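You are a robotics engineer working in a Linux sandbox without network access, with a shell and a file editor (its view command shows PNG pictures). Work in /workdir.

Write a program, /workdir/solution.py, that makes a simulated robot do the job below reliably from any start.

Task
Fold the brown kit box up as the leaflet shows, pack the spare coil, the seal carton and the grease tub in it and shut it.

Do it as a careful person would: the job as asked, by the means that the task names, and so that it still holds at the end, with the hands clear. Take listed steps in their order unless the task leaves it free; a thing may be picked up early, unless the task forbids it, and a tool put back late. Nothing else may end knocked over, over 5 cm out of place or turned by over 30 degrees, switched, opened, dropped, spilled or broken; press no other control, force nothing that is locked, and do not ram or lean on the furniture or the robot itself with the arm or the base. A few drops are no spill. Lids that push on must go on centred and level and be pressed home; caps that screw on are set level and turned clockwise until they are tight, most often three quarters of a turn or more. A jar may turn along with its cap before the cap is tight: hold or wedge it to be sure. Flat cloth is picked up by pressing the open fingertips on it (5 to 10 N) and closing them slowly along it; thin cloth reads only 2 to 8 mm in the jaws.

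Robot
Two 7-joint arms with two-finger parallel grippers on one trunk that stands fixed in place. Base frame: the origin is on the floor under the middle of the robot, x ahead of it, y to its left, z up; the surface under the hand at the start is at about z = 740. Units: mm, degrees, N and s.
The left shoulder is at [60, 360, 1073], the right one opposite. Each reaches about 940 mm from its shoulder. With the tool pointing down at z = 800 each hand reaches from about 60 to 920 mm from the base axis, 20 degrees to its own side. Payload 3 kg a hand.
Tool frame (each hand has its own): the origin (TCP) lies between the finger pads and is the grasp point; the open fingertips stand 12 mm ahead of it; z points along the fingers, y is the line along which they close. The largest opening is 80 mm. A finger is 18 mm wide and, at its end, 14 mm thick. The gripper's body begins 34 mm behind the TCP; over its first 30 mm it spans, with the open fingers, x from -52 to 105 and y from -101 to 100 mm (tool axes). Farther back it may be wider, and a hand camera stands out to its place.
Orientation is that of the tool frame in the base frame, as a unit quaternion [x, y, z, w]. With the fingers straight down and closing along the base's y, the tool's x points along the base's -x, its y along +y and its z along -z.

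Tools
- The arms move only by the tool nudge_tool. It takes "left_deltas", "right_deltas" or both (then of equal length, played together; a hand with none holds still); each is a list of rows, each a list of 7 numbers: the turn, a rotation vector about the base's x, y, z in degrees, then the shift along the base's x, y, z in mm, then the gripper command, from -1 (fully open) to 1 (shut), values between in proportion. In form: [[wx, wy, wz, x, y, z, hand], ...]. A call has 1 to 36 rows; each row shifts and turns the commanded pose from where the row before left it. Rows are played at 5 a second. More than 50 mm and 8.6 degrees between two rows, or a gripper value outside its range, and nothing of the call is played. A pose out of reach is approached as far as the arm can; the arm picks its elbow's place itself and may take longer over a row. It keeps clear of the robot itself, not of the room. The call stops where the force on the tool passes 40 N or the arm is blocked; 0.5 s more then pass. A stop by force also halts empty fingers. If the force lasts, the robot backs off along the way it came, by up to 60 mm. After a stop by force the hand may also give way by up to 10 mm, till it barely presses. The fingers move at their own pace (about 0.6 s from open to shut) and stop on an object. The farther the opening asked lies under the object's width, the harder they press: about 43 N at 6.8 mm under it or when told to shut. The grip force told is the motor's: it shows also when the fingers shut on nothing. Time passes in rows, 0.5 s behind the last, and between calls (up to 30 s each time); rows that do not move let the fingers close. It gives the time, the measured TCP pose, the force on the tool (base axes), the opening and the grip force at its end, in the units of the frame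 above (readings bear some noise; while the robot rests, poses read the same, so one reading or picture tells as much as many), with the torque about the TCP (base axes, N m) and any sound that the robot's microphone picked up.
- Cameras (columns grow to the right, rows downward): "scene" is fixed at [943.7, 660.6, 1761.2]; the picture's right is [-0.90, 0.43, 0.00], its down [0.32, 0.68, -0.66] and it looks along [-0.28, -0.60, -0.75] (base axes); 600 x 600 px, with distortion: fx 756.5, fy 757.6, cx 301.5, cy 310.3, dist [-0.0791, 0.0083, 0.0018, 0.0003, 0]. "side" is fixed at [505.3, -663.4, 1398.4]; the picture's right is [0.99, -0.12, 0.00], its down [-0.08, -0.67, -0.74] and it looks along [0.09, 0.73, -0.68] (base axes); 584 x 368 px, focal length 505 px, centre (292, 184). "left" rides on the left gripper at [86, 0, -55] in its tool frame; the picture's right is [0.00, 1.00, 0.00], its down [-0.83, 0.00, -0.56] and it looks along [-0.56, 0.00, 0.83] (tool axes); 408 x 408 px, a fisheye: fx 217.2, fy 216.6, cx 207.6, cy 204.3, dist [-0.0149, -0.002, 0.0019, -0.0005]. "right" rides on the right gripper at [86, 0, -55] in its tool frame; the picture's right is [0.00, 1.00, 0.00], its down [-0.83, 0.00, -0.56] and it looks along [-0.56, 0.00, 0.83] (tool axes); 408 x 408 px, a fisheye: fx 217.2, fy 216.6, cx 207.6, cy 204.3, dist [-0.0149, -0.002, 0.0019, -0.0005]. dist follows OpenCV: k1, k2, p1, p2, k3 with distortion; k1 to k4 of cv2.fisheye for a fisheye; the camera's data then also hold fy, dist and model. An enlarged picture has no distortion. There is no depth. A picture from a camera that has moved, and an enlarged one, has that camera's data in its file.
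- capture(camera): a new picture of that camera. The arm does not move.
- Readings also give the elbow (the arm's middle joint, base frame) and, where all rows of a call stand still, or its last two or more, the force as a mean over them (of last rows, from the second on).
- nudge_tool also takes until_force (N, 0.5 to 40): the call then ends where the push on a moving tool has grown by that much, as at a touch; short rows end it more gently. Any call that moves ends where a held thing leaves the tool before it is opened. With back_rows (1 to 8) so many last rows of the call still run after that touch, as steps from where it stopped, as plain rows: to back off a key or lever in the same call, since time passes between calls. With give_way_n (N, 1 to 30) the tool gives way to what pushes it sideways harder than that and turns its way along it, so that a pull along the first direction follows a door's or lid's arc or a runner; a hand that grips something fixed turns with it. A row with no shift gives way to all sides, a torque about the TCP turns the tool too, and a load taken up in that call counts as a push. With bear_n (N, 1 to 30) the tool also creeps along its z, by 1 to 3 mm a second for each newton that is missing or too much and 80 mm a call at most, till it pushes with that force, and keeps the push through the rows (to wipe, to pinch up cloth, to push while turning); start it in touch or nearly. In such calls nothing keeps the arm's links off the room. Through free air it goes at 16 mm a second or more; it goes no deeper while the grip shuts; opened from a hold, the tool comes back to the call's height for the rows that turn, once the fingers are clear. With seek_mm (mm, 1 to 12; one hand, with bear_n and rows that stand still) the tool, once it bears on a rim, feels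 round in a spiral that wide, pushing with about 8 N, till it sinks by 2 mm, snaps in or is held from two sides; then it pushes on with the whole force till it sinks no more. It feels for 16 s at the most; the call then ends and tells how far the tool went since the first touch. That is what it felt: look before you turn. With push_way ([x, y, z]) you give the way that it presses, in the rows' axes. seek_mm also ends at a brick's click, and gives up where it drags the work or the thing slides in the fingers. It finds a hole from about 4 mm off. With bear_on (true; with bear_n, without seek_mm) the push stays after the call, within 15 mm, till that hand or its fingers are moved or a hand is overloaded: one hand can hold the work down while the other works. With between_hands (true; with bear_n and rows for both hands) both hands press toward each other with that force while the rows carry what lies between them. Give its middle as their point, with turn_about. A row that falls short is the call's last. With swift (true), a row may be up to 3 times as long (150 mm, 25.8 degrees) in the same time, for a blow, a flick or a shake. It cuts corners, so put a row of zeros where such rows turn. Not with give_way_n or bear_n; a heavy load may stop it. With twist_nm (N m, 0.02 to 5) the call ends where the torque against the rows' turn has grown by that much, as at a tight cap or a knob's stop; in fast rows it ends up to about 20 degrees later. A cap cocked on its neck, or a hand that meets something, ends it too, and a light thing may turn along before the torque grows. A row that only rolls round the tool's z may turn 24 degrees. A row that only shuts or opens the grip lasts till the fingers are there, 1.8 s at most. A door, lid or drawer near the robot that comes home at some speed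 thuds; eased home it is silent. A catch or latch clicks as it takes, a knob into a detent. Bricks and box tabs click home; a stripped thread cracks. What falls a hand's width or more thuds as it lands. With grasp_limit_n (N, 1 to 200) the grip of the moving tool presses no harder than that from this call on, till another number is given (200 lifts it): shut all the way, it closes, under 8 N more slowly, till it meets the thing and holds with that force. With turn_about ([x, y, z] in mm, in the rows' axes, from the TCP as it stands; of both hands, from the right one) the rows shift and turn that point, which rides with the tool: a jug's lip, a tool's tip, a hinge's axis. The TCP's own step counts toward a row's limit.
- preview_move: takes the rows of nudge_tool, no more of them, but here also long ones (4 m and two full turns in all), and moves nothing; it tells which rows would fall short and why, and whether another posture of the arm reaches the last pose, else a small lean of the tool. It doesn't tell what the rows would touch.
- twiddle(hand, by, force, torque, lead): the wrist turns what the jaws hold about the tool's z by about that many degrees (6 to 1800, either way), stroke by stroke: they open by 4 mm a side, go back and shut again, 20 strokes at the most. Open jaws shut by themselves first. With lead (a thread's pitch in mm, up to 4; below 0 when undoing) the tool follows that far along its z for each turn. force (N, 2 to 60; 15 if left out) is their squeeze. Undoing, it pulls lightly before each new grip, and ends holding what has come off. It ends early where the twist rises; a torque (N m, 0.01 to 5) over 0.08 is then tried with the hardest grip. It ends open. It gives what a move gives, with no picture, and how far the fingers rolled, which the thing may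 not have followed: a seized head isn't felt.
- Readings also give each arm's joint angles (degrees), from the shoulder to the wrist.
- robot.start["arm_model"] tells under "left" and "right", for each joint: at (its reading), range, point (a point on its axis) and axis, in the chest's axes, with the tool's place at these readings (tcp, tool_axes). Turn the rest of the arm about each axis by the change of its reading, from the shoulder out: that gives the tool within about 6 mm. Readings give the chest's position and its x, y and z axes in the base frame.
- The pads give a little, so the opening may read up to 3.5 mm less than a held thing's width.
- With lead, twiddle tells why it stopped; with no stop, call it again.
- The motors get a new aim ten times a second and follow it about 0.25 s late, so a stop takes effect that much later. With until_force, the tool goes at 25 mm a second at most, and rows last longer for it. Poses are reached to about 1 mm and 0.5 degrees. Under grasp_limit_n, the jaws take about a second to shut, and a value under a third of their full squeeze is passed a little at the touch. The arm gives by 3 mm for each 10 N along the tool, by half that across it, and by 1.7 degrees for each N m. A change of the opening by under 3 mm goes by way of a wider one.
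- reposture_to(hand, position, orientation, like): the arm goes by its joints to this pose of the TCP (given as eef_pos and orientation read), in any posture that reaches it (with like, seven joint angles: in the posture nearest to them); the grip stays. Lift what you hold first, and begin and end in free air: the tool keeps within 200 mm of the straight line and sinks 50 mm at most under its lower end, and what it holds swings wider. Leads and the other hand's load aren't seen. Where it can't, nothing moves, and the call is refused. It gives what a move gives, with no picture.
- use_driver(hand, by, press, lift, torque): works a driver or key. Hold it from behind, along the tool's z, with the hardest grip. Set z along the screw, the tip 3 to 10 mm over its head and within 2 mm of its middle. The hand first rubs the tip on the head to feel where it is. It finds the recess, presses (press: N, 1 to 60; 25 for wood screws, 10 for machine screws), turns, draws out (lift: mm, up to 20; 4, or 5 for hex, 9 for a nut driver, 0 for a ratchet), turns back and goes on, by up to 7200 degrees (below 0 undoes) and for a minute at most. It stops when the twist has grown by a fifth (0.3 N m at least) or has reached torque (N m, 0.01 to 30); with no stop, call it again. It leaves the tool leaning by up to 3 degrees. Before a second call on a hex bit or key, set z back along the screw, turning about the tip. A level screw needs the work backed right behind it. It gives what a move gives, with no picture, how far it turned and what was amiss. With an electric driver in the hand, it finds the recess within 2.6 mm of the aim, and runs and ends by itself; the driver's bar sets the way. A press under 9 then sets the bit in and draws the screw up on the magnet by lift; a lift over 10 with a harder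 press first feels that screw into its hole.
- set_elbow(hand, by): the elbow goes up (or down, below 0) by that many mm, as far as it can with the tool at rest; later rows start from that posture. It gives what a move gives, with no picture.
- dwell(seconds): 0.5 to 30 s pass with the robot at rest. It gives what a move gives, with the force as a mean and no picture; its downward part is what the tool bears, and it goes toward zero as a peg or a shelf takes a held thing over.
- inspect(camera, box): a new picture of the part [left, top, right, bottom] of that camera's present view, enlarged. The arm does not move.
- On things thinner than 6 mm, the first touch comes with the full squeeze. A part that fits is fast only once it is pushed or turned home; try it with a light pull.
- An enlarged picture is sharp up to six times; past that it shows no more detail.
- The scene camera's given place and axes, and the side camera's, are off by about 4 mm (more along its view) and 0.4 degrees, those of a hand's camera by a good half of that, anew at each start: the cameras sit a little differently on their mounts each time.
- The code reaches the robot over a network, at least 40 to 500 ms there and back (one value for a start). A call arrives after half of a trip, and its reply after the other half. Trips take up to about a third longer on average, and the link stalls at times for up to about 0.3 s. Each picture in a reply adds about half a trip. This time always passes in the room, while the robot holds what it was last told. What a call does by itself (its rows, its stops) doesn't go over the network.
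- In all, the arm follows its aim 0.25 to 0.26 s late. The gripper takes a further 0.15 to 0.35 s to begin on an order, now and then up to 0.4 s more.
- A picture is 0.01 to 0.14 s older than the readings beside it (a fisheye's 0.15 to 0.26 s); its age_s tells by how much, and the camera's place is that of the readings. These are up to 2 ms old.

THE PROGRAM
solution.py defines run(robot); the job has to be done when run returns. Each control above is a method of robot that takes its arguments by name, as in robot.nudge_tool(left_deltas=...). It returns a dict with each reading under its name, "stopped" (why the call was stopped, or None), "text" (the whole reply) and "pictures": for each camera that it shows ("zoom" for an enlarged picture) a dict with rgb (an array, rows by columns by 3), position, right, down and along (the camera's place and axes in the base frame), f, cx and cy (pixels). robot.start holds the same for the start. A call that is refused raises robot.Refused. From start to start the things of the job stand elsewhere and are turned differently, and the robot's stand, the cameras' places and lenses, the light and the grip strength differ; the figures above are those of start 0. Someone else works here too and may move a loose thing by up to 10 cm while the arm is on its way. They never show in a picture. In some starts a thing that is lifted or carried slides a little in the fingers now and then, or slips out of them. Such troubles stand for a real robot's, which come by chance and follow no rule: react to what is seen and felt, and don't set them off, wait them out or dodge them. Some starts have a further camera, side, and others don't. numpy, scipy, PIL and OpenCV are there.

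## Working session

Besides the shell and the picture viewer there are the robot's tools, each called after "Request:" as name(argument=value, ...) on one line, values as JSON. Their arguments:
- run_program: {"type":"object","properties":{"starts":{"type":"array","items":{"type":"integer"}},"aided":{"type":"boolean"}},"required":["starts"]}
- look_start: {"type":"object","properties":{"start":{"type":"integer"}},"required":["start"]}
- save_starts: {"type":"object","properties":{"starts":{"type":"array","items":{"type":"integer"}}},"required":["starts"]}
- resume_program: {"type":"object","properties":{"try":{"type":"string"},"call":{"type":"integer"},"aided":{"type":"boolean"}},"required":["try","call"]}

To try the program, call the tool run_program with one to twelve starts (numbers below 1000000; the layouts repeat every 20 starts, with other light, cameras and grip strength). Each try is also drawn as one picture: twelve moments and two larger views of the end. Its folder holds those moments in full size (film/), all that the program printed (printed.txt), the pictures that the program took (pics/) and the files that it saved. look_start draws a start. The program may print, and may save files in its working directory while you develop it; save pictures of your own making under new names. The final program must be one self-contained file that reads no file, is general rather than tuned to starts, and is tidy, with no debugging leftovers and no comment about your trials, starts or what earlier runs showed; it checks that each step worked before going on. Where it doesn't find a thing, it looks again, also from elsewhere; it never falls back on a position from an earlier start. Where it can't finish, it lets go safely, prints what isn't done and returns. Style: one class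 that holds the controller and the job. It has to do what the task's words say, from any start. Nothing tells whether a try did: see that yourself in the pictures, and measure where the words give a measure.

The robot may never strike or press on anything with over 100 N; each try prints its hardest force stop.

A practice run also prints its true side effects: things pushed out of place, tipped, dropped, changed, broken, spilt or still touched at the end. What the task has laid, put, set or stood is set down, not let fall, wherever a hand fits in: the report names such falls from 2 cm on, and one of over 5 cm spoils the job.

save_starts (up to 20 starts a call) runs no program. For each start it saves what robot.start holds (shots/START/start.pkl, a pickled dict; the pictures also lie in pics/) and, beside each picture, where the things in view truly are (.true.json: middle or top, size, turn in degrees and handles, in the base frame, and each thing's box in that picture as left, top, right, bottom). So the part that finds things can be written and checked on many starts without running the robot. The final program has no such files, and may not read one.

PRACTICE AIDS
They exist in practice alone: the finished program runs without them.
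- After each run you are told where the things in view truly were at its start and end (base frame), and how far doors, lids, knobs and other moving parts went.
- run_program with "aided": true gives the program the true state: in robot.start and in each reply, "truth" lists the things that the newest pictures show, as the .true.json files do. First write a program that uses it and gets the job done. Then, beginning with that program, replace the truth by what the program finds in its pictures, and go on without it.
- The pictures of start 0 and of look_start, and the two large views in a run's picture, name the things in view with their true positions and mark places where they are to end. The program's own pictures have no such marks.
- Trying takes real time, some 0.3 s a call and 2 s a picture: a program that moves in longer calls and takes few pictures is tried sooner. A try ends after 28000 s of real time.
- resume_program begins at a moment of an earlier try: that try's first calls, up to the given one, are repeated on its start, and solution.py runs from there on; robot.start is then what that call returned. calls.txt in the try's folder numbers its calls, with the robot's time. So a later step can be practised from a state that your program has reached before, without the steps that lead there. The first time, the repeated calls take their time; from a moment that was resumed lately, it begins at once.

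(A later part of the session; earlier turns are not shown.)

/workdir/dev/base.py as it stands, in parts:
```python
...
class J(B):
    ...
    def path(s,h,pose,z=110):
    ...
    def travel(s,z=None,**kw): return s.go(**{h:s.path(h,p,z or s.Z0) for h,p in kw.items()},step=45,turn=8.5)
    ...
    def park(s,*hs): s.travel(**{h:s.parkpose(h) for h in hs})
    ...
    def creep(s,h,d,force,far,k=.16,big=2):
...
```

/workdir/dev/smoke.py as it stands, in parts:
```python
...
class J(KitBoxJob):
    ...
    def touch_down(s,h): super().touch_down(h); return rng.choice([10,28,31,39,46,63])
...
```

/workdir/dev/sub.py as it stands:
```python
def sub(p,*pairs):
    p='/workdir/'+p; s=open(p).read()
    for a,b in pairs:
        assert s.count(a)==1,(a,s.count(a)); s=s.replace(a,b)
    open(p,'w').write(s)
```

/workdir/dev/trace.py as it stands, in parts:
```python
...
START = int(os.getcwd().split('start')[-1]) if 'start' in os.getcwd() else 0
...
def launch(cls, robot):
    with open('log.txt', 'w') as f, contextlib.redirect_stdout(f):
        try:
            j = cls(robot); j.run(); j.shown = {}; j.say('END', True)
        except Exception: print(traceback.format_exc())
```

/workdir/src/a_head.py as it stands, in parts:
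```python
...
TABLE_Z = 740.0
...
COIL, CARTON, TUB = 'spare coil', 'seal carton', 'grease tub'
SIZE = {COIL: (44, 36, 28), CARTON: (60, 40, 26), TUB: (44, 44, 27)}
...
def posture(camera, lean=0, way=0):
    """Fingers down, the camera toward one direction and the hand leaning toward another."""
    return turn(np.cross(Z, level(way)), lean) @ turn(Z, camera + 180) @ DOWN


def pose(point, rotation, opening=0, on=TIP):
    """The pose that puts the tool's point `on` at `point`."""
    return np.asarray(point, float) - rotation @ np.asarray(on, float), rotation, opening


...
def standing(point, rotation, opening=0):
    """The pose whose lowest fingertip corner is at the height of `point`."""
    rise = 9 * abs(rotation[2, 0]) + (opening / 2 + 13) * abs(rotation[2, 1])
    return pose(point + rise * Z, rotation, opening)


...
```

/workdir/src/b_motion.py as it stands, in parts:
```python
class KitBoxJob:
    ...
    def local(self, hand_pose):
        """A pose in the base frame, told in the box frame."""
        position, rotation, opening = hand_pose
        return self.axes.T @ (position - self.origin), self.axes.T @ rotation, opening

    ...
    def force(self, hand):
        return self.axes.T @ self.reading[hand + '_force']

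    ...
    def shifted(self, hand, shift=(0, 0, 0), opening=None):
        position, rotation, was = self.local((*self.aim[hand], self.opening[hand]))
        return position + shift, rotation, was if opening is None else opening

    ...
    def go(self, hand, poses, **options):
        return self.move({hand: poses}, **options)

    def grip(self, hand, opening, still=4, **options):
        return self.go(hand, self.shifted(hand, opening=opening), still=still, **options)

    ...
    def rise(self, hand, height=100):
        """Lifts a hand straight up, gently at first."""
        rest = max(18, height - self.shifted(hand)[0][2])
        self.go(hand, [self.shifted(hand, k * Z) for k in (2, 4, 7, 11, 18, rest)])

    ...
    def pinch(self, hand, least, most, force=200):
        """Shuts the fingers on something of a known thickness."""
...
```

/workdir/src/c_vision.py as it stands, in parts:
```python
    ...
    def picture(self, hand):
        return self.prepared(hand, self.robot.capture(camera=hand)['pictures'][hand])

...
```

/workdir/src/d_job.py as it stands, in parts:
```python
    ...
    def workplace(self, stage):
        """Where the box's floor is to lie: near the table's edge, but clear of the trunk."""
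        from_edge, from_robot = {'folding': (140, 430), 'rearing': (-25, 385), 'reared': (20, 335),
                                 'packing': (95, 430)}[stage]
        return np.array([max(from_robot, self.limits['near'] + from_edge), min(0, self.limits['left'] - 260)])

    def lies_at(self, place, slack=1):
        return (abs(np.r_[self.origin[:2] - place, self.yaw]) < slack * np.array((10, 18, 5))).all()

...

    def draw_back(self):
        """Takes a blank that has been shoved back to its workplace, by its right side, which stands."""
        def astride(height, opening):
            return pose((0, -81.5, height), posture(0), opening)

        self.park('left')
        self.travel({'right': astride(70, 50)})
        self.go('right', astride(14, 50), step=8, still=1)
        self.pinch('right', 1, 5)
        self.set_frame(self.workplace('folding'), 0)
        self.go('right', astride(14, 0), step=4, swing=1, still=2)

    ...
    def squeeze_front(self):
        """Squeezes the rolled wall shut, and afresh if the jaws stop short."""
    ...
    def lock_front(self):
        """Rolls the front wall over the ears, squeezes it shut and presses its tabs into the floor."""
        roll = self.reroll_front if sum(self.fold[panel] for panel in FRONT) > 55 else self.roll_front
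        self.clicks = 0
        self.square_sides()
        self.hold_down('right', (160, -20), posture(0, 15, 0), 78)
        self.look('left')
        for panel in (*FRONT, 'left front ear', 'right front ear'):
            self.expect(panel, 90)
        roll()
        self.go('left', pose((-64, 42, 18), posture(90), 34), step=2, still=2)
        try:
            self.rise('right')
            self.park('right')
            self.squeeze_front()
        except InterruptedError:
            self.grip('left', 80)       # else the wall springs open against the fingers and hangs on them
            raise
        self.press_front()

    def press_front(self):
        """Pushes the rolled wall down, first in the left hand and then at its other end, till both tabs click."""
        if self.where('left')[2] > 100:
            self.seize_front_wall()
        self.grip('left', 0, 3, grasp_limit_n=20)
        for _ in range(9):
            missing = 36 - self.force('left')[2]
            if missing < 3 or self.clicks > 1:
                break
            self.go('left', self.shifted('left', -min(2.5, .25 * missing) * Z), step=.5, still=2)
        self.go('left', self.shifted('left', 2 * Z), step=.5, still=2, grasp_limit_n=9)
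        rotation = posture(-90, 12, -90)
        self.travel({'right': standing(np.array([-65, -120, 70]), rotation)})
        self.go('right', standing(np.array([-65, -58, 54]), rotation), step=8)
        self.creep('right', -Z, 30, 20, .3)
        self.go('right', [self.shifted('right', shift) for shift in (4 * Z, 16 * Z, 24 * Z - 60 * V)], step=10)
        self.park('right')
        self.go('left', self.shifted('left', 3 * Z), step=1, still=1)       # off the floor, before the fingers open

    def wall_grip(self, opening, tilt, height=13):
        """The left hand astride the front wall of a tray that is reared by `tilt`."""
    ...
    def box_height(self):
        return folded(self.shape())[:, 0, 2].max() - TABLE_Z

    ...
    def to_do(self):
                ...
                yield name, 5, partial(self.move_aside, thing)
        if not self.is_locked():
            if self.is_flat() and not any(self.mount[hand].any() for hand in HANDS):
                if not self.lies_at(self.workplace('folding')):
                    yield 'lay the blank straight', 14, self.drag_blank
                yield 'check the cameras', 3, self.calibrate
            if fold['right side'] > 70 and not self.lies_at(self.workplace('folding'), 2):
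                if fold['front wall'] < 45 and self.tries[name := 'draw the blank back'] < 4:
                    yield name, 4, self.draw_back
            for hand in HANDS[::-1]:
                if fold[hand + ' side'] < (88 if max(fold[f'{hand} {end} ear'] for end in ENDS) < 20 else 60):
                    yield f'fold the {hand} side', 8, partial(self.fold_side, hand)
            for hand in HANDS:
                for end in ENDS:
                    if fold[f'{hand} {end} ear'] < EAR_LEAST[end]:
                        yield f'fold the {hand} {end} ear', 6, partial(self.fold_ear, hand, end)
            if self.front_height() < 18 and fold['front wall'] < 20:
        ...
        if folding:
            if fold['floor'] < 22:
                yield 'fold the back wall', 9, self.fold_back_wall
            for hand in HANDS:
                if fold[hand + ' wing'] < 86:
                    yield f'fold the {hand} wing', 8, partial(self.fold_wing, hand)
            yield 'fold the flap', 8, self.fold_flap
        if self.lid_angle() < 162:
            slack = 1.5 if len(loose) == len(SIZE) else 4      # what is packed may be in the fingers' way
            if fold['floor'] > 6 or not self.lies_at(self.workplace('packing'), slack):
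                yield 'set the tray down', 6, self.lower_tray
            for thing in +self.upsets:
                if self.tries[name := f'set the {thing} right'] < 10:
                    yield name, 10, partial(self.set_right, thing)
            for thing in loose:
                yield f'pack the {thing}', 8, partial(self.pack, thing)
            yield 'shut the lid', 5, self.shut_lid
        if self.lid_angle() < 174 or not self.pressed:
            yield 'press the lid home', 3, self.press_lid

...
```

```bash
cd /workdir; for d in runs/07[0-4]_start* runs/06[789]_start*; do [ -f $d/log.txt ] || continue; echo "== $d"; awk '/## lock the front wall/{f=1} /press_front/{f=0} f&&/roll_front|lock_front|squeeze_front/' $d/log.txt | tail -n +2 | head -8 | cut -c1-90 | sed 's/^[0-9]* //' | tr '\n' ';' | sed 's/_front//g; s/ | d/ d/g' | cut -c1-420; echo; done 2>/dev/null | head -90
```

```text
== runs/070_start1010
roll:947 | fl=0 fw=88 iw=29 lfe=90 rfe=90 wt=98 d0,2,-0 L8,-1,4 R-2,-2,22;lock:985 | iw=48 d0,2,-0 L2,-0,4 R-2,-1,21;lock:987 | iw=41 d-9,1,-0 ;squeeze:968 | iw=47 d-9,-0,-0 L1,-0,2;squeeze:969 | iw=73 wt=85 d-4,-0,-0 ;squeeze:970 | iw=109 wt=72 d2,-0,-0 L-1,1,2;

== runs/070_start1012
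roll:947 | fw=88 iw=31 rfe=89 wt=98 d-1,1,0 L8,-1,3 R-1,-1,19;lock:985 | iw=46 d-1,1,0 L3,1,4 R-0,0,18;lock:987 | iw=40 d-8,0,0 ;squeeze:968 | iw=46 d-8,0,0 L-1,-0,3;squeeze:969 | iw=64 wt=95 d-2,-1,0 L-1,1,4;squeeze:970 | iw=109 wt=71 d3,-0,0 L-0,0,3;

== runs/070_start1013
roll:947 | fw=88 iw=32 lfe=89 rfe=89 wt=97 d1,1,-0 L7,-1,3 R-4,-4,21;lock:985 | iw=46 d1,1,-0 L2,0,4 R-1,-1,22;lock:987 | iw=41 d-8,0,1 ;squeeze:968 | iw=46 d-9,0,-0 L-1,-1,4;squeeze:969 | iw=63 d-4,0,-0 ;squeeze:970 | iw=109 wt=71 d3,0,-0 L-0,-0,3;

== runs/070_start1014
roll:947 | fw=87 iw=27 lfe=89 rfe=89 wt=97 d1,0,-0 L8,-2,5 R-2,-2,18;lock:985 | iw=48 d1,0,-0 L2,-0,3 R-4,-1,18;lock:987 | iw=41 d-8,0,-0 ;squeeze:968 | iw=46 d-9,0,-0 L-1,0,3;squeeze:969 | iw=64 d-3,-0,-0 L-1,0,3;squeeze:970 | iw=107 wt=74 d3,-0,-0 ;

== runs/070_start1015
roll:947 | fw=88 iw=36 lfe=90 rfe=90 wt=98 d2,1,0 L8,0,4 R-2,-1,20;lock:985 | iw=53 d2,1,0 L1,-0,4 R-2,0,20;lock:987 | iw=43 d-10,1,0 ;squeeze:968 | iw=48 d-11,0,0 L-1,-1,4;squeeze:969 | iw=62 d-5,-1,0 L-0,-0,3;squeeze:970 | iw=108 wt=72 d3,1,0 L1,1,3;

== runs/070_start1032
roll:947 | fw=89 iw=30 lfe=90 rfe=90 wt=98 d0,0,-0 L7,-1,5 R-3,-1,18;lock:985 | iw=50 d0,0,-0 L2,2,4 R-1,0,17;lock:987 | iw=42 d-9,0,1 ;squeeze:968 | iw=47 d-10,0,-0 L-2,0,3;squeeze:969 | iw=62 d-5,0,-0 L-1,-0,3;squeeze:970 | iw=108 wt=72 d2,0,-0 L-0,1,6;

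== runs/070_start1033
roll:947 | fw=87 iw=24 lfe=89 rfe=89 wt=98 d-0,0,0 L8,-0,5 R-1,-1,19;lock:985 | iw=46 d-0,0,0 L2,0,3 R-2,-1,18;lock:987 | iw=41 d-8,-1,0 ;squeeze:968 | iw=46 d-9,-1,0 L-0,-1,4;squeeze:969 | iw=62 d-4,-1,0 L-1,0,2;squeeze:970 | fw=90 iw=109 wt=71 d0,-2,0 ;

== runs/070_start1035
roll:947 | fw=89 iw=33 lfe=90 rfe=90 wt=98 d1,1,0 L8,-1,5 R-3,-1,18;lock:985 | iw=52 d1,1,0 L2,-1,4 R-3,-1,19;lock:987 | iw=42 d-11,1,0 L-1,1,4;squeeze:968 | iw=47 d-11,0,0 L-1,-0,4;squeeze:969 | iw=64 wt=95 d-5,-0,0 L-1,-1,2;squeeze:970 | iw=109 wt=71 d2,-0,0 L0,0,3;

== runs/071_start1041
roll:947 | fw=88 iw=35 lfe=90 rfe=90 wt=98 d2,1,0 L5,-1,4 R-3,-2,19;lock:985 | iw=50 d2,1,0 L2,-0,4 R-2,-1,19;lock:987 | iw=42 d-8,-1,1 ;squeeze:968 | iw=47 d-8,-1,0 L-1,1,3;squeeze:969 | iw=73 wt=87 d-3,-0,0 ;squeeze:970 | iw=109 wt=71 d4,-1,0 L-0,-1,3;

== runs/071_start1042
roll:947 | fl=0 fw=88 iw=32 lfe=90 rfe=90 wt=98 d1,2,0 L7,-1,4 R-4,-2,19;lock:985 | iw=48 d1,2,0 L2,-1,4 R-2,-1,20;lock:987 | iw=41 d-8,1,0 L1,0,3;squeeze:968 | iw=47 d-9,1,0 L1,1,3;squeeze:969 | iw=72 wt=90 d-2,1,0 ;squeeze:970 | iw=109 wt=71 d3,1,0 L1,1,3;

== runs/071_start1043
roll:947 | fw=89 iw=37 rfe=90 wt=98 d1,1,0 L7,1,3 R-1,-2,19;lock:985 | iw=49 d1,1,0 L3,-1,4 R-0,-1,18;lock:987 | iw=41 d-9,1,0 ;squeeze:968 | iw=48 d-10,0,0 L0,-1,2;squeeze:969 | iw=81 wt=82 d-3,1,0 ;squeeze:970 | iw=109 wt=71 d2,0,0 ;

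== runs/071_start1047
roll:947 | fw=89 iw=34 rfe=90 wt=98 d1,2,0 L8,1,4 R-2,-1,20;lock:985 | iw=48 d1,2,0 L3,-0,4 R-3,-2,20;lock:987 | iw=41 d-8,1,0 ;squeeze:968 | iw=47 d-9,1,0 L-0,0,3;squeeze:969 | iw=64 wt=95 d-3,1,0 L1,-1,3;squeeze:970 | iw=104 lfe=90 rs=89 wt=76 d3,1,0 L0,1,3;

== runs/071_start515
roll:947 | fw=88 iw=39 lfe=89 rfe=89 wt=98 d2,1,-0 L9,-0,3 R-3,-1,18;lock:985 | iw=52 d2,1,-0 L2,-0,4 R-3,-1,19;lock:987 | iw=43 d-9,1,-0 ;squeeze:968 | iw=48 d-10,1,-0 L0,-1,2;squeeze:969 | iw=71 wt=90 d-4,1,-0 L-1,-0,2;squeeze:970 | iw=109 wt=71 d2,1,-0 ;

== runs/071_start516
roll:947 | fw=88 iw=33 rfe=89 wt=98 d2,0,-0 L9,1,3 R-2,-2,20;lock:985 | iw=48 d2,0,-0 L2,-2,4 R-1,-2,19;lock:987 | iw=41 d-8,-0,1 ;squeeze:968 | iw=50 d-9,-1,-0 ;squeeze:969 | iw=85 wt=77 d-3,-1,-0 ;squeeze:970 | iw=108 wt=72 d2,-2,-0 ;

== runs/071_start518
roll:947 | fw=87 iw=27 lfe=89 rfe=89 wt=97 d1,2,-0 L9,-1,5 R-2,-2,19;lock:985 | iw=46 d1,2,-0 L2,0,5 R-3,-2,19;lock:987 | iw=40 d-8,1,-0 ;squeeze:968 | iw=46 d-10,1,-0 L-1,1,4;squeeze:969 | iw=62 d-4,1,-0 ;squeeze:970 | iw=109 wt=71 d1,2,-0 ;

== runs/072_start1041
roll:947 | fl=0 fw=88 iw=28 lfe=89 rfe=89 wt=98 d1,1,0 L8,-1,4 R-2,-2,19;lock:985 | iw=48 d1,1,0 L3,0,4 R-2,-2,19;lock:987 | iw=40 d-8,-0,1 ;squeeze:968 | iw=46 d-9,-0,0 L-1,0,3;squeeze:969 | iw=68 wt=90 d-3,-0,0 ;squeeze:970 | iw=102 wt=79 d4,-1,0 L-1,1,2;

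== runs/072_start1042
roll:947 | fl=0 fw=89 iw=37 lfe=90 rfe=90 wt=98 d2,1,0 L7,-1,3 R-2,-3,20;lock:985 | iw=49 d2,1,0 L2,0,4 R-2,-2,19;lock:987 | iw=42 d-8,0,0 ;squeeze:968 | iw=48 d-8,0,0 L-1,-1,4;squeeze:969 | iw=74 wt=88 d-2,0,0 ;squeeze:970 | iw=109 wt=71 d4,0,0 L-0,1,6;

== runs/072_start1043
roll:947 | fw=88 iw=31 wt=98 d1,2,0 L7,1,5 R-3,0,21;lock:985 | iw=48 d1,2,0 L3,-2,5 R-3,-0,21;lock:987 | iw=41 d-9,1,0 ;squeeze:968 | iw=47 d-9,-0,0 ;squeeze:969 | iw=63 d-3,0,0 ;squeeze:970 | iw=109 lfe=90 wt=71 d3,0,0 L-1,-1,3;

== runs/072_start1046
roll:947 | fw=88 iw=36 lfe=89 rfe=89 wt=97 d3,2,0 L7,0,4 R-2,-3,19;lock:985 | iw=50 d3,2,0 L2,0,4 R-2,-0,19;lock:987 | iw=42 d-7,1,0 ;squeeze:968 | iw=48 d-8,1,0 L-0,0,3;squeeze:969 | iw=96 wt=74 d1,2,0 L-1,-1,2;squeeze:970 | iw=108 d4,1,0 ;

== runs/072_start1053
roll:947 | fw=88 iw=28 lfe=90 wt=98 d-0,1,1 L6,-2,6 R-1,-0,18;lock:985 | iw=46 d-0,1,1 L3,-0,3 R0,-1,17;lock:987 | iw=40 d-8,0,1 L1,1,2;squeeze:968 | iw=46 d-9,0,1 L-1,-0,3;squeeze:969 | iw=62 d-4,-1,-0 L-1,-0,3;squeeze:970 | iw=109 wt=71 d3,0,-0 L1,0,4;

== runs/072_start518
roll:947 | fw=89 iw=33 lfe=90 rfe=90 wt=98 d1,1,0 L8,-2,4 R-2,-0,19;lock:985 | iw=49 d1,1,0 L2,1,5 R-1,-1,19;lock:987 | iw=42 d-9,1,0 ;squeeze:968 | iw=48 d-9,0,0 L-0,-0,4;squeeze:969 | iw=62 d-4,0,0 L-0,-1,3;squeeze:970 | iw=109 wt=71 d3,0,0 L1,-1,3;

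== runs/073_start1042

== runs/073_start1043

== runs/073_start1046

== runs/073_start1048

== runs/073_start1059

== runs/073_start518

== runs/074_start1042
roll:947 | fw=88 iw=38 lfe=89 rfe=89 wt=97 d1,1,-0 L8,-1,5 R-2,-2,19;lock:985 | iw=50 d1,1,-0 L2,-0,3 R-1,-1,18;lock:987 | iw=42 d-8,1,1 ;squeeze:968 | iw=48 d-9,1,-0 L-2,0,4;squeeze:969 | iw=77 wt=86 d-3,1,-0 L2,-1,2;squeeze:970 | iw=105 wt=75 d2,1,-0 L0,1,3;

== runs/074_start1043
roll:947 | fw=89 iw=33 lfe=90 rfe=90 wt=98 d0,1,0 L7,-0,5 R-2,-2,19;lock:985 | iw=48 d0,1,0 L2,-0,4 R-2,-2,18;lock:987 | iw=41 d-8,1,0 ;squeeze:968 | iw=47 d-9,-0,0 L-1,1,4;squeeze:969 | iw=82 wt=81 d-3,-0,0 ;squeeze:970 | iw=109 wt=72 d3,-1,0 ;

== runs/074_start1046
roll:947 | fw=87 iw=26 lfe=89 rfe=89 wt=98 d2,2,0 L10,-2,5 R-2,-1,18;lock:985 | iw=48 d2,1,0 L3,0,4 R-3,-1,18;lock:987 | iw=41 d-9,1,0 ;squeeze:968 | iw=47 d-8,-0,0 ;squeeze:969 | iw=70 wt=91 d-3,-0,0 ;squeeze:970 | iw=109 wt=71 d3,-0,0 L-1,2,4;

== runs/074_start1048
roll:947 | fw=89 iw=33 lfe=90 wt=98 d0,1,-0 L8,-1,4 R-3,-1,21;lock:985 | iw=49 d0,1,-0 L2,1,4 R-2,1,20;lock:987 | iw=42 d-10,1,1 ;lock:988 | bw=-13 fl=11 fw=84 iw=89 wt=54 d-7,-1,-0 ;squeeze:968 | bw=-10 fl=8 iw=92 d-6,-1,-0 ;squeeze:969 | bw=-7 fl=5 iw=113 wt=34 d-6,-1,-0 ;squeeze:970 | fw=88 iw=120 wt=28 d-6,-1,-0 ;squeeze:968 | bw=0 fl=0 fw=54 iw=68 wt=45 d7,-2,-0 ;

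== runs/074_start1059
roll:947 | fw=88 iw=28 lfe=90 rfe=89 wt=98 d1,1,-0 L8,-2,6 R-2,-1,19;lock:985 | iw=49 d1,1,-0 L3,-0,4 R-1,-1,19;lock:987 | iw=41 d-9,1,-0 ;squeeze:968 | iw=46 d-9,1,-0 L1,0,4;squeeze:969 | iw=72 wt=89 d-3,0,-0 ;squeeze:970 | iw=109 wt=72 d2,0,-0 ;
```

```bash
cd /workdir; awk '/## pack/{f=1} f' runs/074_start1043/log.txt | cut -c1-200 | head -70; cat dev/e9.py; grep -n "SIZE\b\|PLACE\|FOOTPRINT" src/a_head.py src/a_model.py
```

```text
1232 ## pack the spare coil @431,1,-0 sw1,-0 | | d-2,0,0 
1239    v33 spare coil False (array([665. , 335.5]), 270) ([663.0, 336.0, 754.0], 160.0, 0)
1243    v34 spare coil False (array([672.5, 340. ]), 270) ([663.0, 336.0, 754.0], 160.0, 0)
DROP spare coil [32. 51. 72.]
1264 !! injected w=80.2,80.2 | | d-2,0,0 
reset left [10. -2.] -2
reset right [11.  2.] -3
1278    v35 n2 0.98 d-2,0,0
   NOW spare coil ([26.0, 52.0, 17.0], -93, 0) [19. 39.] 1
1278 ## set the spare coil right @431,1,-0 sw-0,-1 | | d-2,0,0 
1285    v36 spare coil False (array([454.1,  55.4]), 356) ([457.0, 52.0, 757.0], -93.0, 0)
!! touch 31.1 0.1
!! touch 31.3 0.1
1313    v37 n2 0.98 d-2,-0,0
   NOW spare coil ([33.0, 38.0, 17.0], -95, 0) [28. 31.] 1
1313 ## set the spare coil right AGAIN @431,1,-0 sw-0,-0 | | d-2,-0,0 
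1320    v38 spare coil False (array([461.5,  40.9]), 354) ([464.0, 39.0, 757.0], -95.0, 0)
!! touch 31.2 0.0
1332    v39 n2 0.98 d-2,0,0
   NOW spare coil ([33.0, 38.0, 17.0], -95, 0) [28. 31.] 0
1332 ## pack the seal carton @431,1,-0 sw0,-0 | | d-2,0,0 
1339    v40 seal carton False (array([359.9, 291.8]), 37) ([359.0, 291.0, 753.0], 37.0, 0)
1342    v41 seal carton False (array([359.1, 292.2]), 37) ([359.0, 291.0, 753.0], 37.0, 0)
DROP seal carton [-24.  49.  72.]
1362 !! injected w=79.9,80.2 | | d-2,0,0 
reset left [2. 0.] -2
reset right [7. 1.] -3
1375    v42 n2 0.98 d-2,0,0
   NOW seal carton ([-23.0, 48.0, 16.0], 90, 0) [-26.  32.] 1
1375 ## set the seal carton right @431,1,-0 sw-0,-1 | | d-2,0,0 
1382    v43 seal carton False (array([409.2,  50.5]), 90) ([408.0, 49.0, 756.0], 90.0, 0)
!! touch 29.2 0.2
!! touch 29.0 0.2
1413    v44 n2 0.99 d-1,-0,1
   NOW seal carton ([-24.0, 48.0, 16.0], 93, 0) [-27.  29.] 1
1413 ## set the seal carton right AGAIN @433,-34,3 sw0,-1 | | d-1,-0,1 
1420    v45 seal carton False (array([407.2,  12.7]), 93) ([406.0, 13.0, 756.0], 93.0, 0)
!! touch 29.1 0.1
!! touch 29.1 0.1
1448    v46 n2 0.97 d-1,0,0
   NOW seal carton ([-25.0, 46.0, 16.0], 96, 0) [-25.  47.] 1
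1448 ## set the seal carton right AGAIN @436,-69,6 sw-0,0 | | d-1,0,0 
1455    v47 seal carton False (array([408.1, -27. ]), 95) ([407.0, -26.0, 756.0], 96.0, 0)
!! touch 29.0 0.0
!! touch 29.0 0.0
1483    v48 n2 0.98 d-1,1,0
   NOW seal carton ([-26.0, 44.0, 16.0], 101, 0) [-26.  45.] 1
1483 ## set the tray down AGAIN @442,-102,11 sw-0,1 | | d-1,1,0 
1494 !m seize_front_wall:1023 stopped in row 1 (left hand): F at 40 N (the readings are from after the stop); the commanded pose is now the measured one[-63.  40.  29.]sw4,3 | | d3,-4,0 L-0,-1,2
reset left [13.  2.] -1
reset right [16.  3.] -2
1511    v49 n2 0.99 d-1,0,-0
1511 ## set the tray down AGAIN @448,-106,10 sw0,1 | | d-1,0,-0 
1522 !m seize_front_wall:1023 stopped in row 1 (left hand): F at 40 N (the readings are from after the stop); the commanded pose is now the measured one[-62.  36.  29.]sw5,2 | | d6,-5,-0 
reset left [16.  3.] -1
reset right [10.  2.] -3
1538    v50 n2 1.00 d-1,0,0
1538 ## set the tray down AGAIN @459,-110,10 sw0,1 | | d-1,0,0 
1554 seize_front_wall:1023 | iw=97 | d-2,-4,0 L1,1,28
1584 !! the fingers do not hold what they should w=19.4,79.3 | | d-2,-4,0 L2,-1,28
1587 !m release:421 a hand falls short[-63.  38.  29.]sw5,1 | | d5,-4,0 
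1589 !m release:424 a hand falls short[-66.  42.  84.]sw6,1 | | d3,1,0 
reset left [17.  4.] -1
reset right [4. 1.] -3
1600    v51 n2 1.00 d-1,0,0
1600 ## set the tray down AGAIN @462,-109,10 sw1,0 | | d-1,0,0 
1646 !! the fingers do not hold what they should w=23.1,79.3 | | d-5,-4,0 L-0,3,29
1649 !m release:421 a hand falls short[-63.  38.  29.]sw6,0 | | d3,-5,-1 
1651 !m release:424 a hand falls short[-66.  42.  83.]sw6,0 | | d-1,-2,-1 
reset left [20.  4.] -2
class T9(Trace):
    most_fails = 40; aborted = START % 4 != 2
    drops = Counter(); rng = np.random.default_rng(START)
    def tr(s, thing):
        t = s.T.get(thing); return t and ((s.axes.T @ (np.array(t['centre']) - s.origin)).round().tolist(), round(t['yaw']), round(t['tilt']))
    def carry(s, hand, thing, route, height=0):
        if len(route) == 4 and not height and s.drops[thing] < (thing != list(SIZE)[START % 3]):
            s.drops[thing] += 1
            super().carry(hand, thing, route[:3])
            p, R, _ = route[3]; p = p.copy(); p[1] = np.sign(route[1][0][1]) * s.rng.uniform(45, 80)
            super().carry(hand, thing, [(p, R, 0)])
            s.grip(hand, 80); s.carrier = None; print('DROP', thing, p.round())
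            raise InterruptedError('injected')
        super().carry(hand, thing, route, height)
    def swing_lid(s):
        super().swing_lid()
        if not s.aborted:
            s.aborted = True; s.wait(1 + 4 * (START % 4)); raise InterruptedError('injected')
    def attempt(s, action):
        name = next(s.to_do())[0]; super().attempt(action)
        for thing in SIZE:
            if thing in name: print('   NOW', thing, s.tr(thing), s.in_box(thing).round(), s.upsets[thing])
def run(robot): launch(T9, robot)
src/a_head.py:27:SIZE = {COIL: (44, 36, 28), CARTON: (60, 40, 26), TUB: (44, 44, 27)}
src/a_head.py:28:PLACE = {COIL: (32, 36), CARTON: (-24, 0), TUB: (32, -32)}
src/a_head.py:29:FOOTPRINT = {COIL: (26, 18), CARTON: (20, 30), TUB: (22, 22)}     # half extents along u and v when packed
```

```bash
cd /workdir; cat dev/build.sh; ls dev | tr '\n' ' '; cat dev/trace.py 2>/dev/null | head -120; cat dev/e8.py; cat src/a_head.py
```

```text
#!/bin/bash
# usage: build.sh [dev files...] ; final program when none are given
cd /workdir; cat src/*.py > solution.py
[ $# -gt 0 ] && cat dev/trace.py "$@" >> solution.py
python3 -m py_compile solution.py
base.py binj.sh build.sh cam.py e.py e1.py e2.py e3.py e4.py e5.py e6.py e7.py e8.py e9.py fails.sh final_056.py final_058.py final_062.py final_066.py fk.py last.py late.py log.sh lv.py mk.sh mont.py over.py pk.sh pm.py pv.py reg.py smoke.py src_046 src_047 src_050 src_052 src_056 src_057 src_062 src_066 steps.py stub.py sub.py t1.py t2.py trace.py tt.py vb.py vc.py ve.py ve2.py vi.py vo.py vo2.py vs.py vt.py 

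# ======================= dev harness
import os, re, sys, pickle, traceback, contextlib
np.set_printoptions(precision=1, suppress=True, linewidth=200)
START = int(os.getcwd().split('start')[-1]) if 'start' in os.getcwd() else 0
TN = {'lid flap': 'flap', 'left lid wing': 'left wing', 'right lid wing': 'right wing'}
def short(k): return 'fl' if k == 'floor' else ''.join(w[0] for w in k.split())
class Trace(KitBoxJob):
    verbose = False; most_fails = 9
    def __init__(s, robot):
        s.T = {}; s.shown = {}; s.n = 0; s.fails = 0; s.seen = Counter()
        super().__init__(robot); s.eat(robot.start)
    def eat(s, r):
        for t in r.get('truth', []) or []:
            k = t['name'].replace('brown kit box', '').strip(); s.T[TN.get(k, k)] = t
    def true_pose(s):
        b = s.T['']; yaw = s.yaw + wrap(b['yaw'] + 90 - s.yaw, 180)
        return np.array(b['centre']) + level(yaw) * 69 * (cos(b['tilt']) - 1), yaw, b['tilt']
    def true_folds(s):
        f = {k: t['now'] for k, t in s.T.items() if 'now' in t and k in PANELS}
        if '' in s.T:
            f['floor'] = s.T['']['tilt']
            if 'back wall' in f: f['back wall'] -= f['floor']
        return f
    def off(s):
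        if '' not in s.T: return ''
        c, yaw, tilt = s.true_pose(); d = s.axes.T @ (c - s.origin); return f'd{d[0]:.0f},{d[1]:.0f},{wrap(yaw - s.yaw):.0f}'
    def say(s, tag, force=False):
        ch = {k: v for k, v in s.true_folds().items() if abs(v - s.shown.get(k, 0)) > 2.5}
        if not (ch or force): return
        s.shown.update(ch)
        F = ' '.join(h[0].upper() + ','.join(f'{x:.0f}' for x in s.force(h)) for h in HANDS if np.linalg.norm(s.force(h)) > 2.4)
        print(f"{s.reading['time_s']:.0f}", tag, '|', *[f'{short(k)}={v:.0f}' for k, v in sorted(ch.items())], '|', s.off(), F, *[l for l in s.reading['text'].splitlines() if 'heard' in l], flush=True)
    def caller(s):
        f = sys._getframe(2)
        while f.f_code.co_name in ('go', 'grip', 'travel', 'move', 'rise', 'creep', 'pinch', 'park', 'wait', 'views_from', 'margin'): f = f.f_back
        return f'{f.f_code.co_name}:{f.f_lineno}'
    def swivel(s, h):
        m = s.robot.start['arm_model'][h]; R = np.eye(3); t = np.zeros(3); P = []; A = []
        for at, p, x, a in zip(m['at'], m['point'], m['axis'], s.reading[h + '_joint angles']):
            p = R @ p + t; x = R @ x; P.append(p); A.append(x); D = turn(x, a - at); R = D @ R; t = D @ (t - p) + p
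        w = P[4] + A[4] * (A[4] @ (P[5] - P[4])); sh = P[0] + A[0] * (A[0] @ (P[1] - P[0])); d = (w - sh) / np.linalg.norm(w - sh)
        side = np.cross(Z, d); side /= np.linalg.norm(side); e = P[3] - sh
        return SIDE[h] * np.degrees(np.arctan2(e @ side, e @ np.cross(d, side)))
    def arms(s): return 'sw' + ','.join(f'{s.swivel(h):.0f}' for h in HANDS)
    def margin(s, goals):
        if len(goals) > 1 or max(s.where(h)[2] for h in HANDS) > 140: return
        h, = goals; d = s.measured(OTHER[h])[0] - s.measured(h)[0]; d[2] = 0
        if np.linalg.norm(d) > 330: return
        if np.linalg.norm(s.where(h) - s.probed) < 12: return
        s.probed = s.where(h); d *= 4 / np.linalg.norm(d); out = []
        for w in (d, (0, -4 * SIDE[h], 0), (0, 0, 4)):
            t = s.robot.preview_move(**{h + '_deltas': [[0, 0, 0, *map(float, w), 0]] * 6})['text']
            m = re.search(r'row (\d+): [a-z ]*other arm', t); out.append(4 * int(m[1]) if m else 99)
        if min(out) < 99: print(f"{s.reading['time_s']:.0f} ~g", s.caller(), h, out, s.where(h).round(), s.arms(), flush=True)
    probed = 0
    def move(s, goals, **kw):
        try: ok = super().move(goals, **kw)
        except InterruptedError as e:
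            s.eat(s.reading); s.say('!m ' + s.caller() + ' ' + str(e)[:170].replace('the force on the tool passed its limit', 'F') + ' '.join(l[60:170] for l in s.reading['text'].splitlines() if 'out of reach' in l) + ' '.join(str(s.where(h).round()) for h in goals) + s.arms(), True); raise
        s.eat(s.reading); s.say(s.caller(), 'heard' in s.reading['text'] or s.verbose); s.margin(goals); return ok
    def attempt(s, action):
        name = next(s.to_do())[0]; s.seen[name] += 1
        if s.seen[name] > 1 and 'straight' not in name:
            s.fails += 1
            if s.fails > s.most_fails: raise RuntimeError('too many')
        s.say('## ' + name + (' AGAIN' if s.seen[name] > 1 else '') + f' @{s.origin[0]:.0f},{s.origin[1]:.0f},{s.yaw:.0f} ' + s.arms(), True)
        def act():
            try: action()
            except InterruptedError as e:
                if not str(e).startswith(('stopped', 'out of')): s.say('!! ' + str(e)[:60] + f" w={s.width('left')},{s.width('right')}", True)
                raise
        super().attempt(act)
    def picture(s, hand):
        r = s.robot.capture(camera=hand); s.eat(r); return s.prepared(hand, r['pictures'][hand])
    def keep(s, kind, views, **more):
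        s.n += 1; keys = ('position', 'right', 'down', 'along', 'f', 'cx', 'cy', 'fy', 'dist', 'rgb', 'hand')
        pickle.dump(dict(kind=kind, pics=[{k: v[k] for k in keys} for v in views], T=dict(s.T), true=s.true_folds(), pose=s.true_pose() if '' in s.T else None, origin=s.origin, yaw=s.yaw, fold=dict(s.fold), unsure=set(s.unsure), things=dict(s.things), mount=dict(s.mount), colour=dict(s.table_colour), limits=s.limits, **more), open(f'v{s.n:03d}_{kind}.pkl', 'wb'))
    def fit_box(s, views):
        s.keep('box', views); uns = set(s.unsure); ok = super().fit_box(views); t = s.true_folds()
        s.share = s.refine(views, s.shape(), np.r_[.01, np.zeros(len(PANELS) + 2)])[0]
        bad = [p for p in t if abs(t[p] - s.fold[p]) > 11 + 4 * (p == 'wall top') and (p in uns or len(views) > 1)]
        print(f"{s.reading['time_s']:.0f} {'?v' if bad or not ok else '  '} v{s.n} n{len(views)} {s.share:.2f}", s.off(), *[f"{short(p)}={s.fold[p]:.0f}" + (f'/{t[p]:.0f}' if p in t else '') for p in PANELS if p in uns or p in bad], flush=True)
        return ok
    def find_thing(s, view, thing, over=False):
        r = super().find_thing(view, thing, over)
        if sys._getframe(1).f_code.co_name == 'sight':
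            s.keep('thing', [view], thing=thing); t = s.T.get(thing)
            print(f"{s.reading['time_s']:.0f}    v{s.n}", thing, over, r and (r[0], round(r[1])), t and (t['centre'], t['yaw'], t['tilt']), flush=True)
        return r
    def roomiest_grip(s, thing, yaw):
        r = super().roomiest_grip(thing, yaw)
        if r[0] < 3: print('!! gap', thing, np.round(r))
        return r
    def touch_down(s, hand):
        r = super().touch_down(hand); print('!! touch' if r > 21 else 'touch', round(r, 1), round(s.width(hand), 1)); return r
    def reset_arm(s, hand):
        a = s.elbow_aside(hand), s.swivel(hand); super().reset_arm(hand); print('reset', hand, np.round(a), round(s.swivel(hand)))
    def calibrate(s): super().calibrate(); print('mounts', *s.mount.values(), s.limits)
    def zoom(s, name, pt=(0, 0, 40), r=150, cam='scene'):
        p = s.robot.start['pictures'][cam]
        d = s.origin + s.axes @ pt - p['position']; z = d @ p['along']; x = p['cx'] + p['f'] * (d @ p['right']) / z; y = p['cy'] + p['f'] * (d @ p['down']) / z; k = r * p['f'] / z
        h, w = p['rgb'].shape[:2]; r = s.robot.inspect(camera=cam, box=[int(max(0, x - k)), int(max(0, y - k)), int(min(w, x + k)), int(min(h, y + k))])
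        s.eat(r); cv2.imwrite(name + '.png', list(r['pictures'].values())[0]['rgb'][:, :, ::-1])
def launch(cls, robot):
    with open('log.txt', 'w') as f, contextlib.redirect_stdout(f):
        try:
            j = cls(robot); j.run(); j.shown = {}; j.say('END', True)
        except Exception: print(traceback.format_exc())
class T8(Trace):
    most_fails = 12; off_place = None; shoved = 0
    # (dx, dy, yaw, when)
    PLAN = [(5, -33, 8), (5, 33, -8), (10, -45, 5), (15, -70, 14), (0, 50, -12), (30, -20, -14), (5, -33, -8), (5, 33, 8)][START % 8]
    def set_frame(s, middle, yaw):
        if s.off_place: middle, yaw = np.add(middle, s.PLAN[:2]), s.PLAN[2]; s.off_place = None
        super().set_frame(middle, yaw)
    def shove(s):
        s.shoved = 1; s.off_place = True; s.draw_back()
    def to_do(s):
        if not s.shoved and s.fold['left side' if START % 3 else 'right side'] > 88: yield 'SHOVE', 2, s.shove
        if s.is_locked() and s.clicks > 1: return
        yield from super().to_do()
def run(robot): launch(T8, robot)
"""Folds the kit box as its leaflet shows, packs the coil, the carton and the tub, and shuts it.

Hand poses are (position, rotation, opening) in the box frame: its origin lies on the table under
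the middle of the box's floor, u points to the lid, v to the left and z up. Units: mm, degrees, N.
"""
from collections import Counter
from contextlib import suppress
from functools import partial

import cv2
import numpy as np
from scipy.spatial.transform import Rotation

TABLE_Z = 740.0
HANDS = ('left', 'right')
SIDE = {'left': 1, 'right': -1}
OTHER = {'left': 'right', 'right': 'left'}
U, V, Z = np.eye(3)
DOWN = np.diag([-1.0, 1.0, -1.0])
TIP = (0, 0, 12)            # middle of the fingertips, in the tool frame
HALF = 1.4                  # half the thickness of the card
CARD_WARMTH = .22           # by how much log(red / blue) of the card exceeds that of the table
SHADE_WARMTH = .09          # by how much it grows in shade, as log(green) falls by one
WING, FLAP = 94, 60         # the angles at which wings and flap are to rest before the lid is shut
GRID = np.mgrid[60:1100:4., -600:560:4.].transpose(1, 2, 0)
COIL, CARTON, TUB = 'spare coil', 'seal carton', 'grease tub'
SIZE = {COIL: (44, 36, 28), CARTON: (60, 40, 26), TUB: (44, 44, 27)}
PLACE = {COIL: (32, 36), CARTON: (-24, 0), TUB: (32, -32)}
FOOTPRINT = {COIL: (26, 18), CARTON: (20, 30), TUB: (22, 22)}     # half extents along u and v when packed
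ENDS = {'back': 1, 'front': -1}
EAR_PUSH = {'back': 156, 'front': 150}      # how far an ear is pushed at first
EAR_LEAST = {'back': 80, 'front': 72}       # an ear that rests short of this jams the wall behind it
FRONT = ('front wall', 'wall top', 'inner wall')
HINGED = ('floor', 'back wall', 'lid', 'flap')      # these still swing once the tray is locked


def cos(angle):
    return np.cos(np.radians(angle))


def sin(angle):
    return np.sin(np.radians(angle))


def wrap(angle, period=360):
    return (angle + period / 2) % period - period / 2


def turn(axis, angle):
    return Rotation.from_rotvec(np.radians(angle) * np.asarray(axis, float)).as_matrix()


def level(angle):
    """Unit vector in the table's plane."""
    return cos(angle) * U + sin(angle) * V


def steep(angle):
    """Unit vector that rises by this angle from u."""
    return cos(angle) * U + sin(angle) * Z


def posture(camera, lean=0, way=0):
    """Fingers down, the camera toward one direction and the hand leaning toward another."""
    return turn(np.cross(Z, level(way)), lean) @ turn(Z, camera + 180) @ DOWN


def pose(point, rotation, opening=0, on=TIP):
    """The pose that puts the tool's point `on` at `point`."""
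    return np.asarray(point, float) - rotation @ np.asarray(on, float), rotation, opening


def foremost(rotation, way, width=13):
    """The point of the fingertips that lies farthest along a direction."""
    x, y, _ = np.clip(6 * rotation.T @ way, -1, 1)
    return 9 * x, width * y, 12


def standing(point, rotation, opening=0):
    """The pose whose lowest fingertip corner is at the height of `point`."""
    rise = 9 * abs(rotation[2, 0]) + (opening / 2 + 13) * abs(rotation[2, 1])
    return pose(point + rise * Z, rotation, opening)


def reared(hand_pose, angle):
    """A pose carried along with the tray as it tips up about the crease of the back wall."""
    position, rotation, opening = hand_pose
    hinge, tip = 69 * U + HALF * Z, turn(V, angle)
    return hinge + tip @ (position - hinge), tip @ rotation, opening
```

```bash
cd /workdir; cp -r src dev/src_074; python3 - <<'E'
import sys; sys.path.insert(0,'dev')
from sub import sub
sub('src/d_job.py',
("""            self.rise('right')
            self.park('right')
            self.squeeze_front()
        except InterruptedError:
            self.grip('left', 80)       # else the wall springs open against the fingers and hangs on them
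            raise
        self.press_front()
""","""            self.rise('right')
            self.squeeze_front()
        except InterruptedError:
            self.grip('left', 80)       # else the wall springs open against the fingers and hangs on them
            raise
        self.park('right')
        self.press_front()
"""),
("""# off the floor, before the fingers open
""","""# off the floor, before the fingers open
        self.grip('left', 80)
"""),
('''    def draw_back(self):
        """Takes a blank that has been shoved back to its workplace, by its right side, which stands."""
        def astride(height, opening):
            return pose((0, -81.5, height), posture(0), opening)

        self.park('left')
        self.travel({'right': astride(70, 50)})
        self.go('right', astride(14, 50), step=8, still=1)
        self.pinch('right', 1, 5)
        self.set_frame(self.workplace('folding'), 0)
''','''    def draw_back(self, stage):
        """Takes a box that has been shoved back to its workplace, by its right side, which stands."""
        u, camera = {'folding': (0, 0), 'packing': (-20, 180)}[stage]

        def astride(height, opening):
            return pose((u, -81.5, height), posture(camera), opening)

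        self.park('left')
        self.travel({'right': astride(70, 50)}, max(110, self.box_height() + 20))
        self.go('right', astride(14, 50), step=8, still=1)
        self.pinch('right', 1, 5)
        self.set_frame(self.workplace(stage), 0)
'''),
("yield name, 4, self.draw_back","yield name, 4, partial(self.draw_back, 'folding')"),
("""            slack = 1.5 if len(loose) == len(SIZE) else 4      # what is packed may be in the fingers' way
            if fold['floor'] > 6 or not self.lies_at(self.workplace('packing'), slack):
                yield 'set the tray down', 6, self.lower_tray
            for thing in +self.upsets:
                if self.tries[name := f'set the {thing} right'] < 10:
                    yield name, 10, partial(self.set_right, thing)
""","""            if fold['floor'] > 6 or len(loose) == len(SIZE) and not self.lies_at(self.workplace('packing'), 1.5):
                yield 'set the tray down', 6, self.lower_tray
            for thing in +self.upsets:
                if self.tries[name := f'set the {thing} right'] < 10:
                    yield name, 10, partial(self.set_right, thing)
            if not self.lies_at(self.workplace('packing'), 4) and self.tries[name := 'draw the tray back'] < 2:
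                yield name, 2, partial(self.draw_back, 'packing')
"""))
E
sed -i 's/s.draw_back()/s.draw_back("folding")/' dev/e8.py
cat > dev/e10.py <<'E'
class T10(Trace):
    most_fails = 30; done = 0; off_place = None
    PLAN = [(5, -90, 8), (-50, 20, -8), (70, -45, 22), (0, 80, -24), (-45, -60, 14), (60, 40, -14)][START % 6]
    def set_frame(s, middle, yaw):
        if s.off_place: middle, yaw = np.add(middle, s.PLAN[:2]), s.PLAN[2]; s.off_place = None
        super().set_frame(middle, yaw)
    def shove(s):
        s.done += 1; s.off_place = True; s.draw_back('packing')
    def drag(s, thing, dv, force, lean):
        s.done += 1; hand = 'left'; s.park('right')
        start = np.array(s.T[thing]['centre'][:2]); b0 = np.array(s.T['']['centre'][:2]); way = 90 * np.sign(dv)
        rotation = posture(180, lean, way)
        s.travel({hand: s.local(standing(np.r_[start, TABLE_Z + 75], rotation))}, 150)
        s.touch_down(hand); s.creep(hand, -Z, force, 8, .3); s.grip(hand, None, 4); f0 = s.force(hand)
        s.go(hand, s.shifted(hand, dv * V), step=4, still=4); f1 = s.force(hand)
        s.rise(hand, 130); s.picture(hand)
        c = np.array(s.T[thing]['centre'][:2]) - start; b = np.array(s.T['']['centre'][:2]) - b0
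        print('DRAG', thing, dv, force, lean, 'thing', c, 'box', b, 'F', f0, f1)
    def to_do(s):
        plan = [(CARTON, 16, 2, 0), (CARTON, -16, 2, 12), (CARTON, 16, 5, 12), (CARTON, -16, 5, 0), (TUB, -10, 2, 0), (TUB, 10, 5, 0), (COIL, 10, 2, 0), (COIL, -10, 5, 0)]
        for step in super().to_do():
            if step[0] == 'shut the lid':
                if s.done < len(plan): yield f'DRAG{s.done}', 2, partial(s.drag, *plan[s.done])
                if s.done == len(plan): yield 'SHOVE', 2, s.shove
            yield step
def run(robot): launch(T10, robot)
E
dev/build.sh dev/e10.py; awk 'length>120' src/*.py; python3 dev/smoke.py 2>&1 | tail -5
```

```text
Counter({'ok': 243, 'there is no room for the fingers beside the ': 43, 'the  has moved': 14})
```

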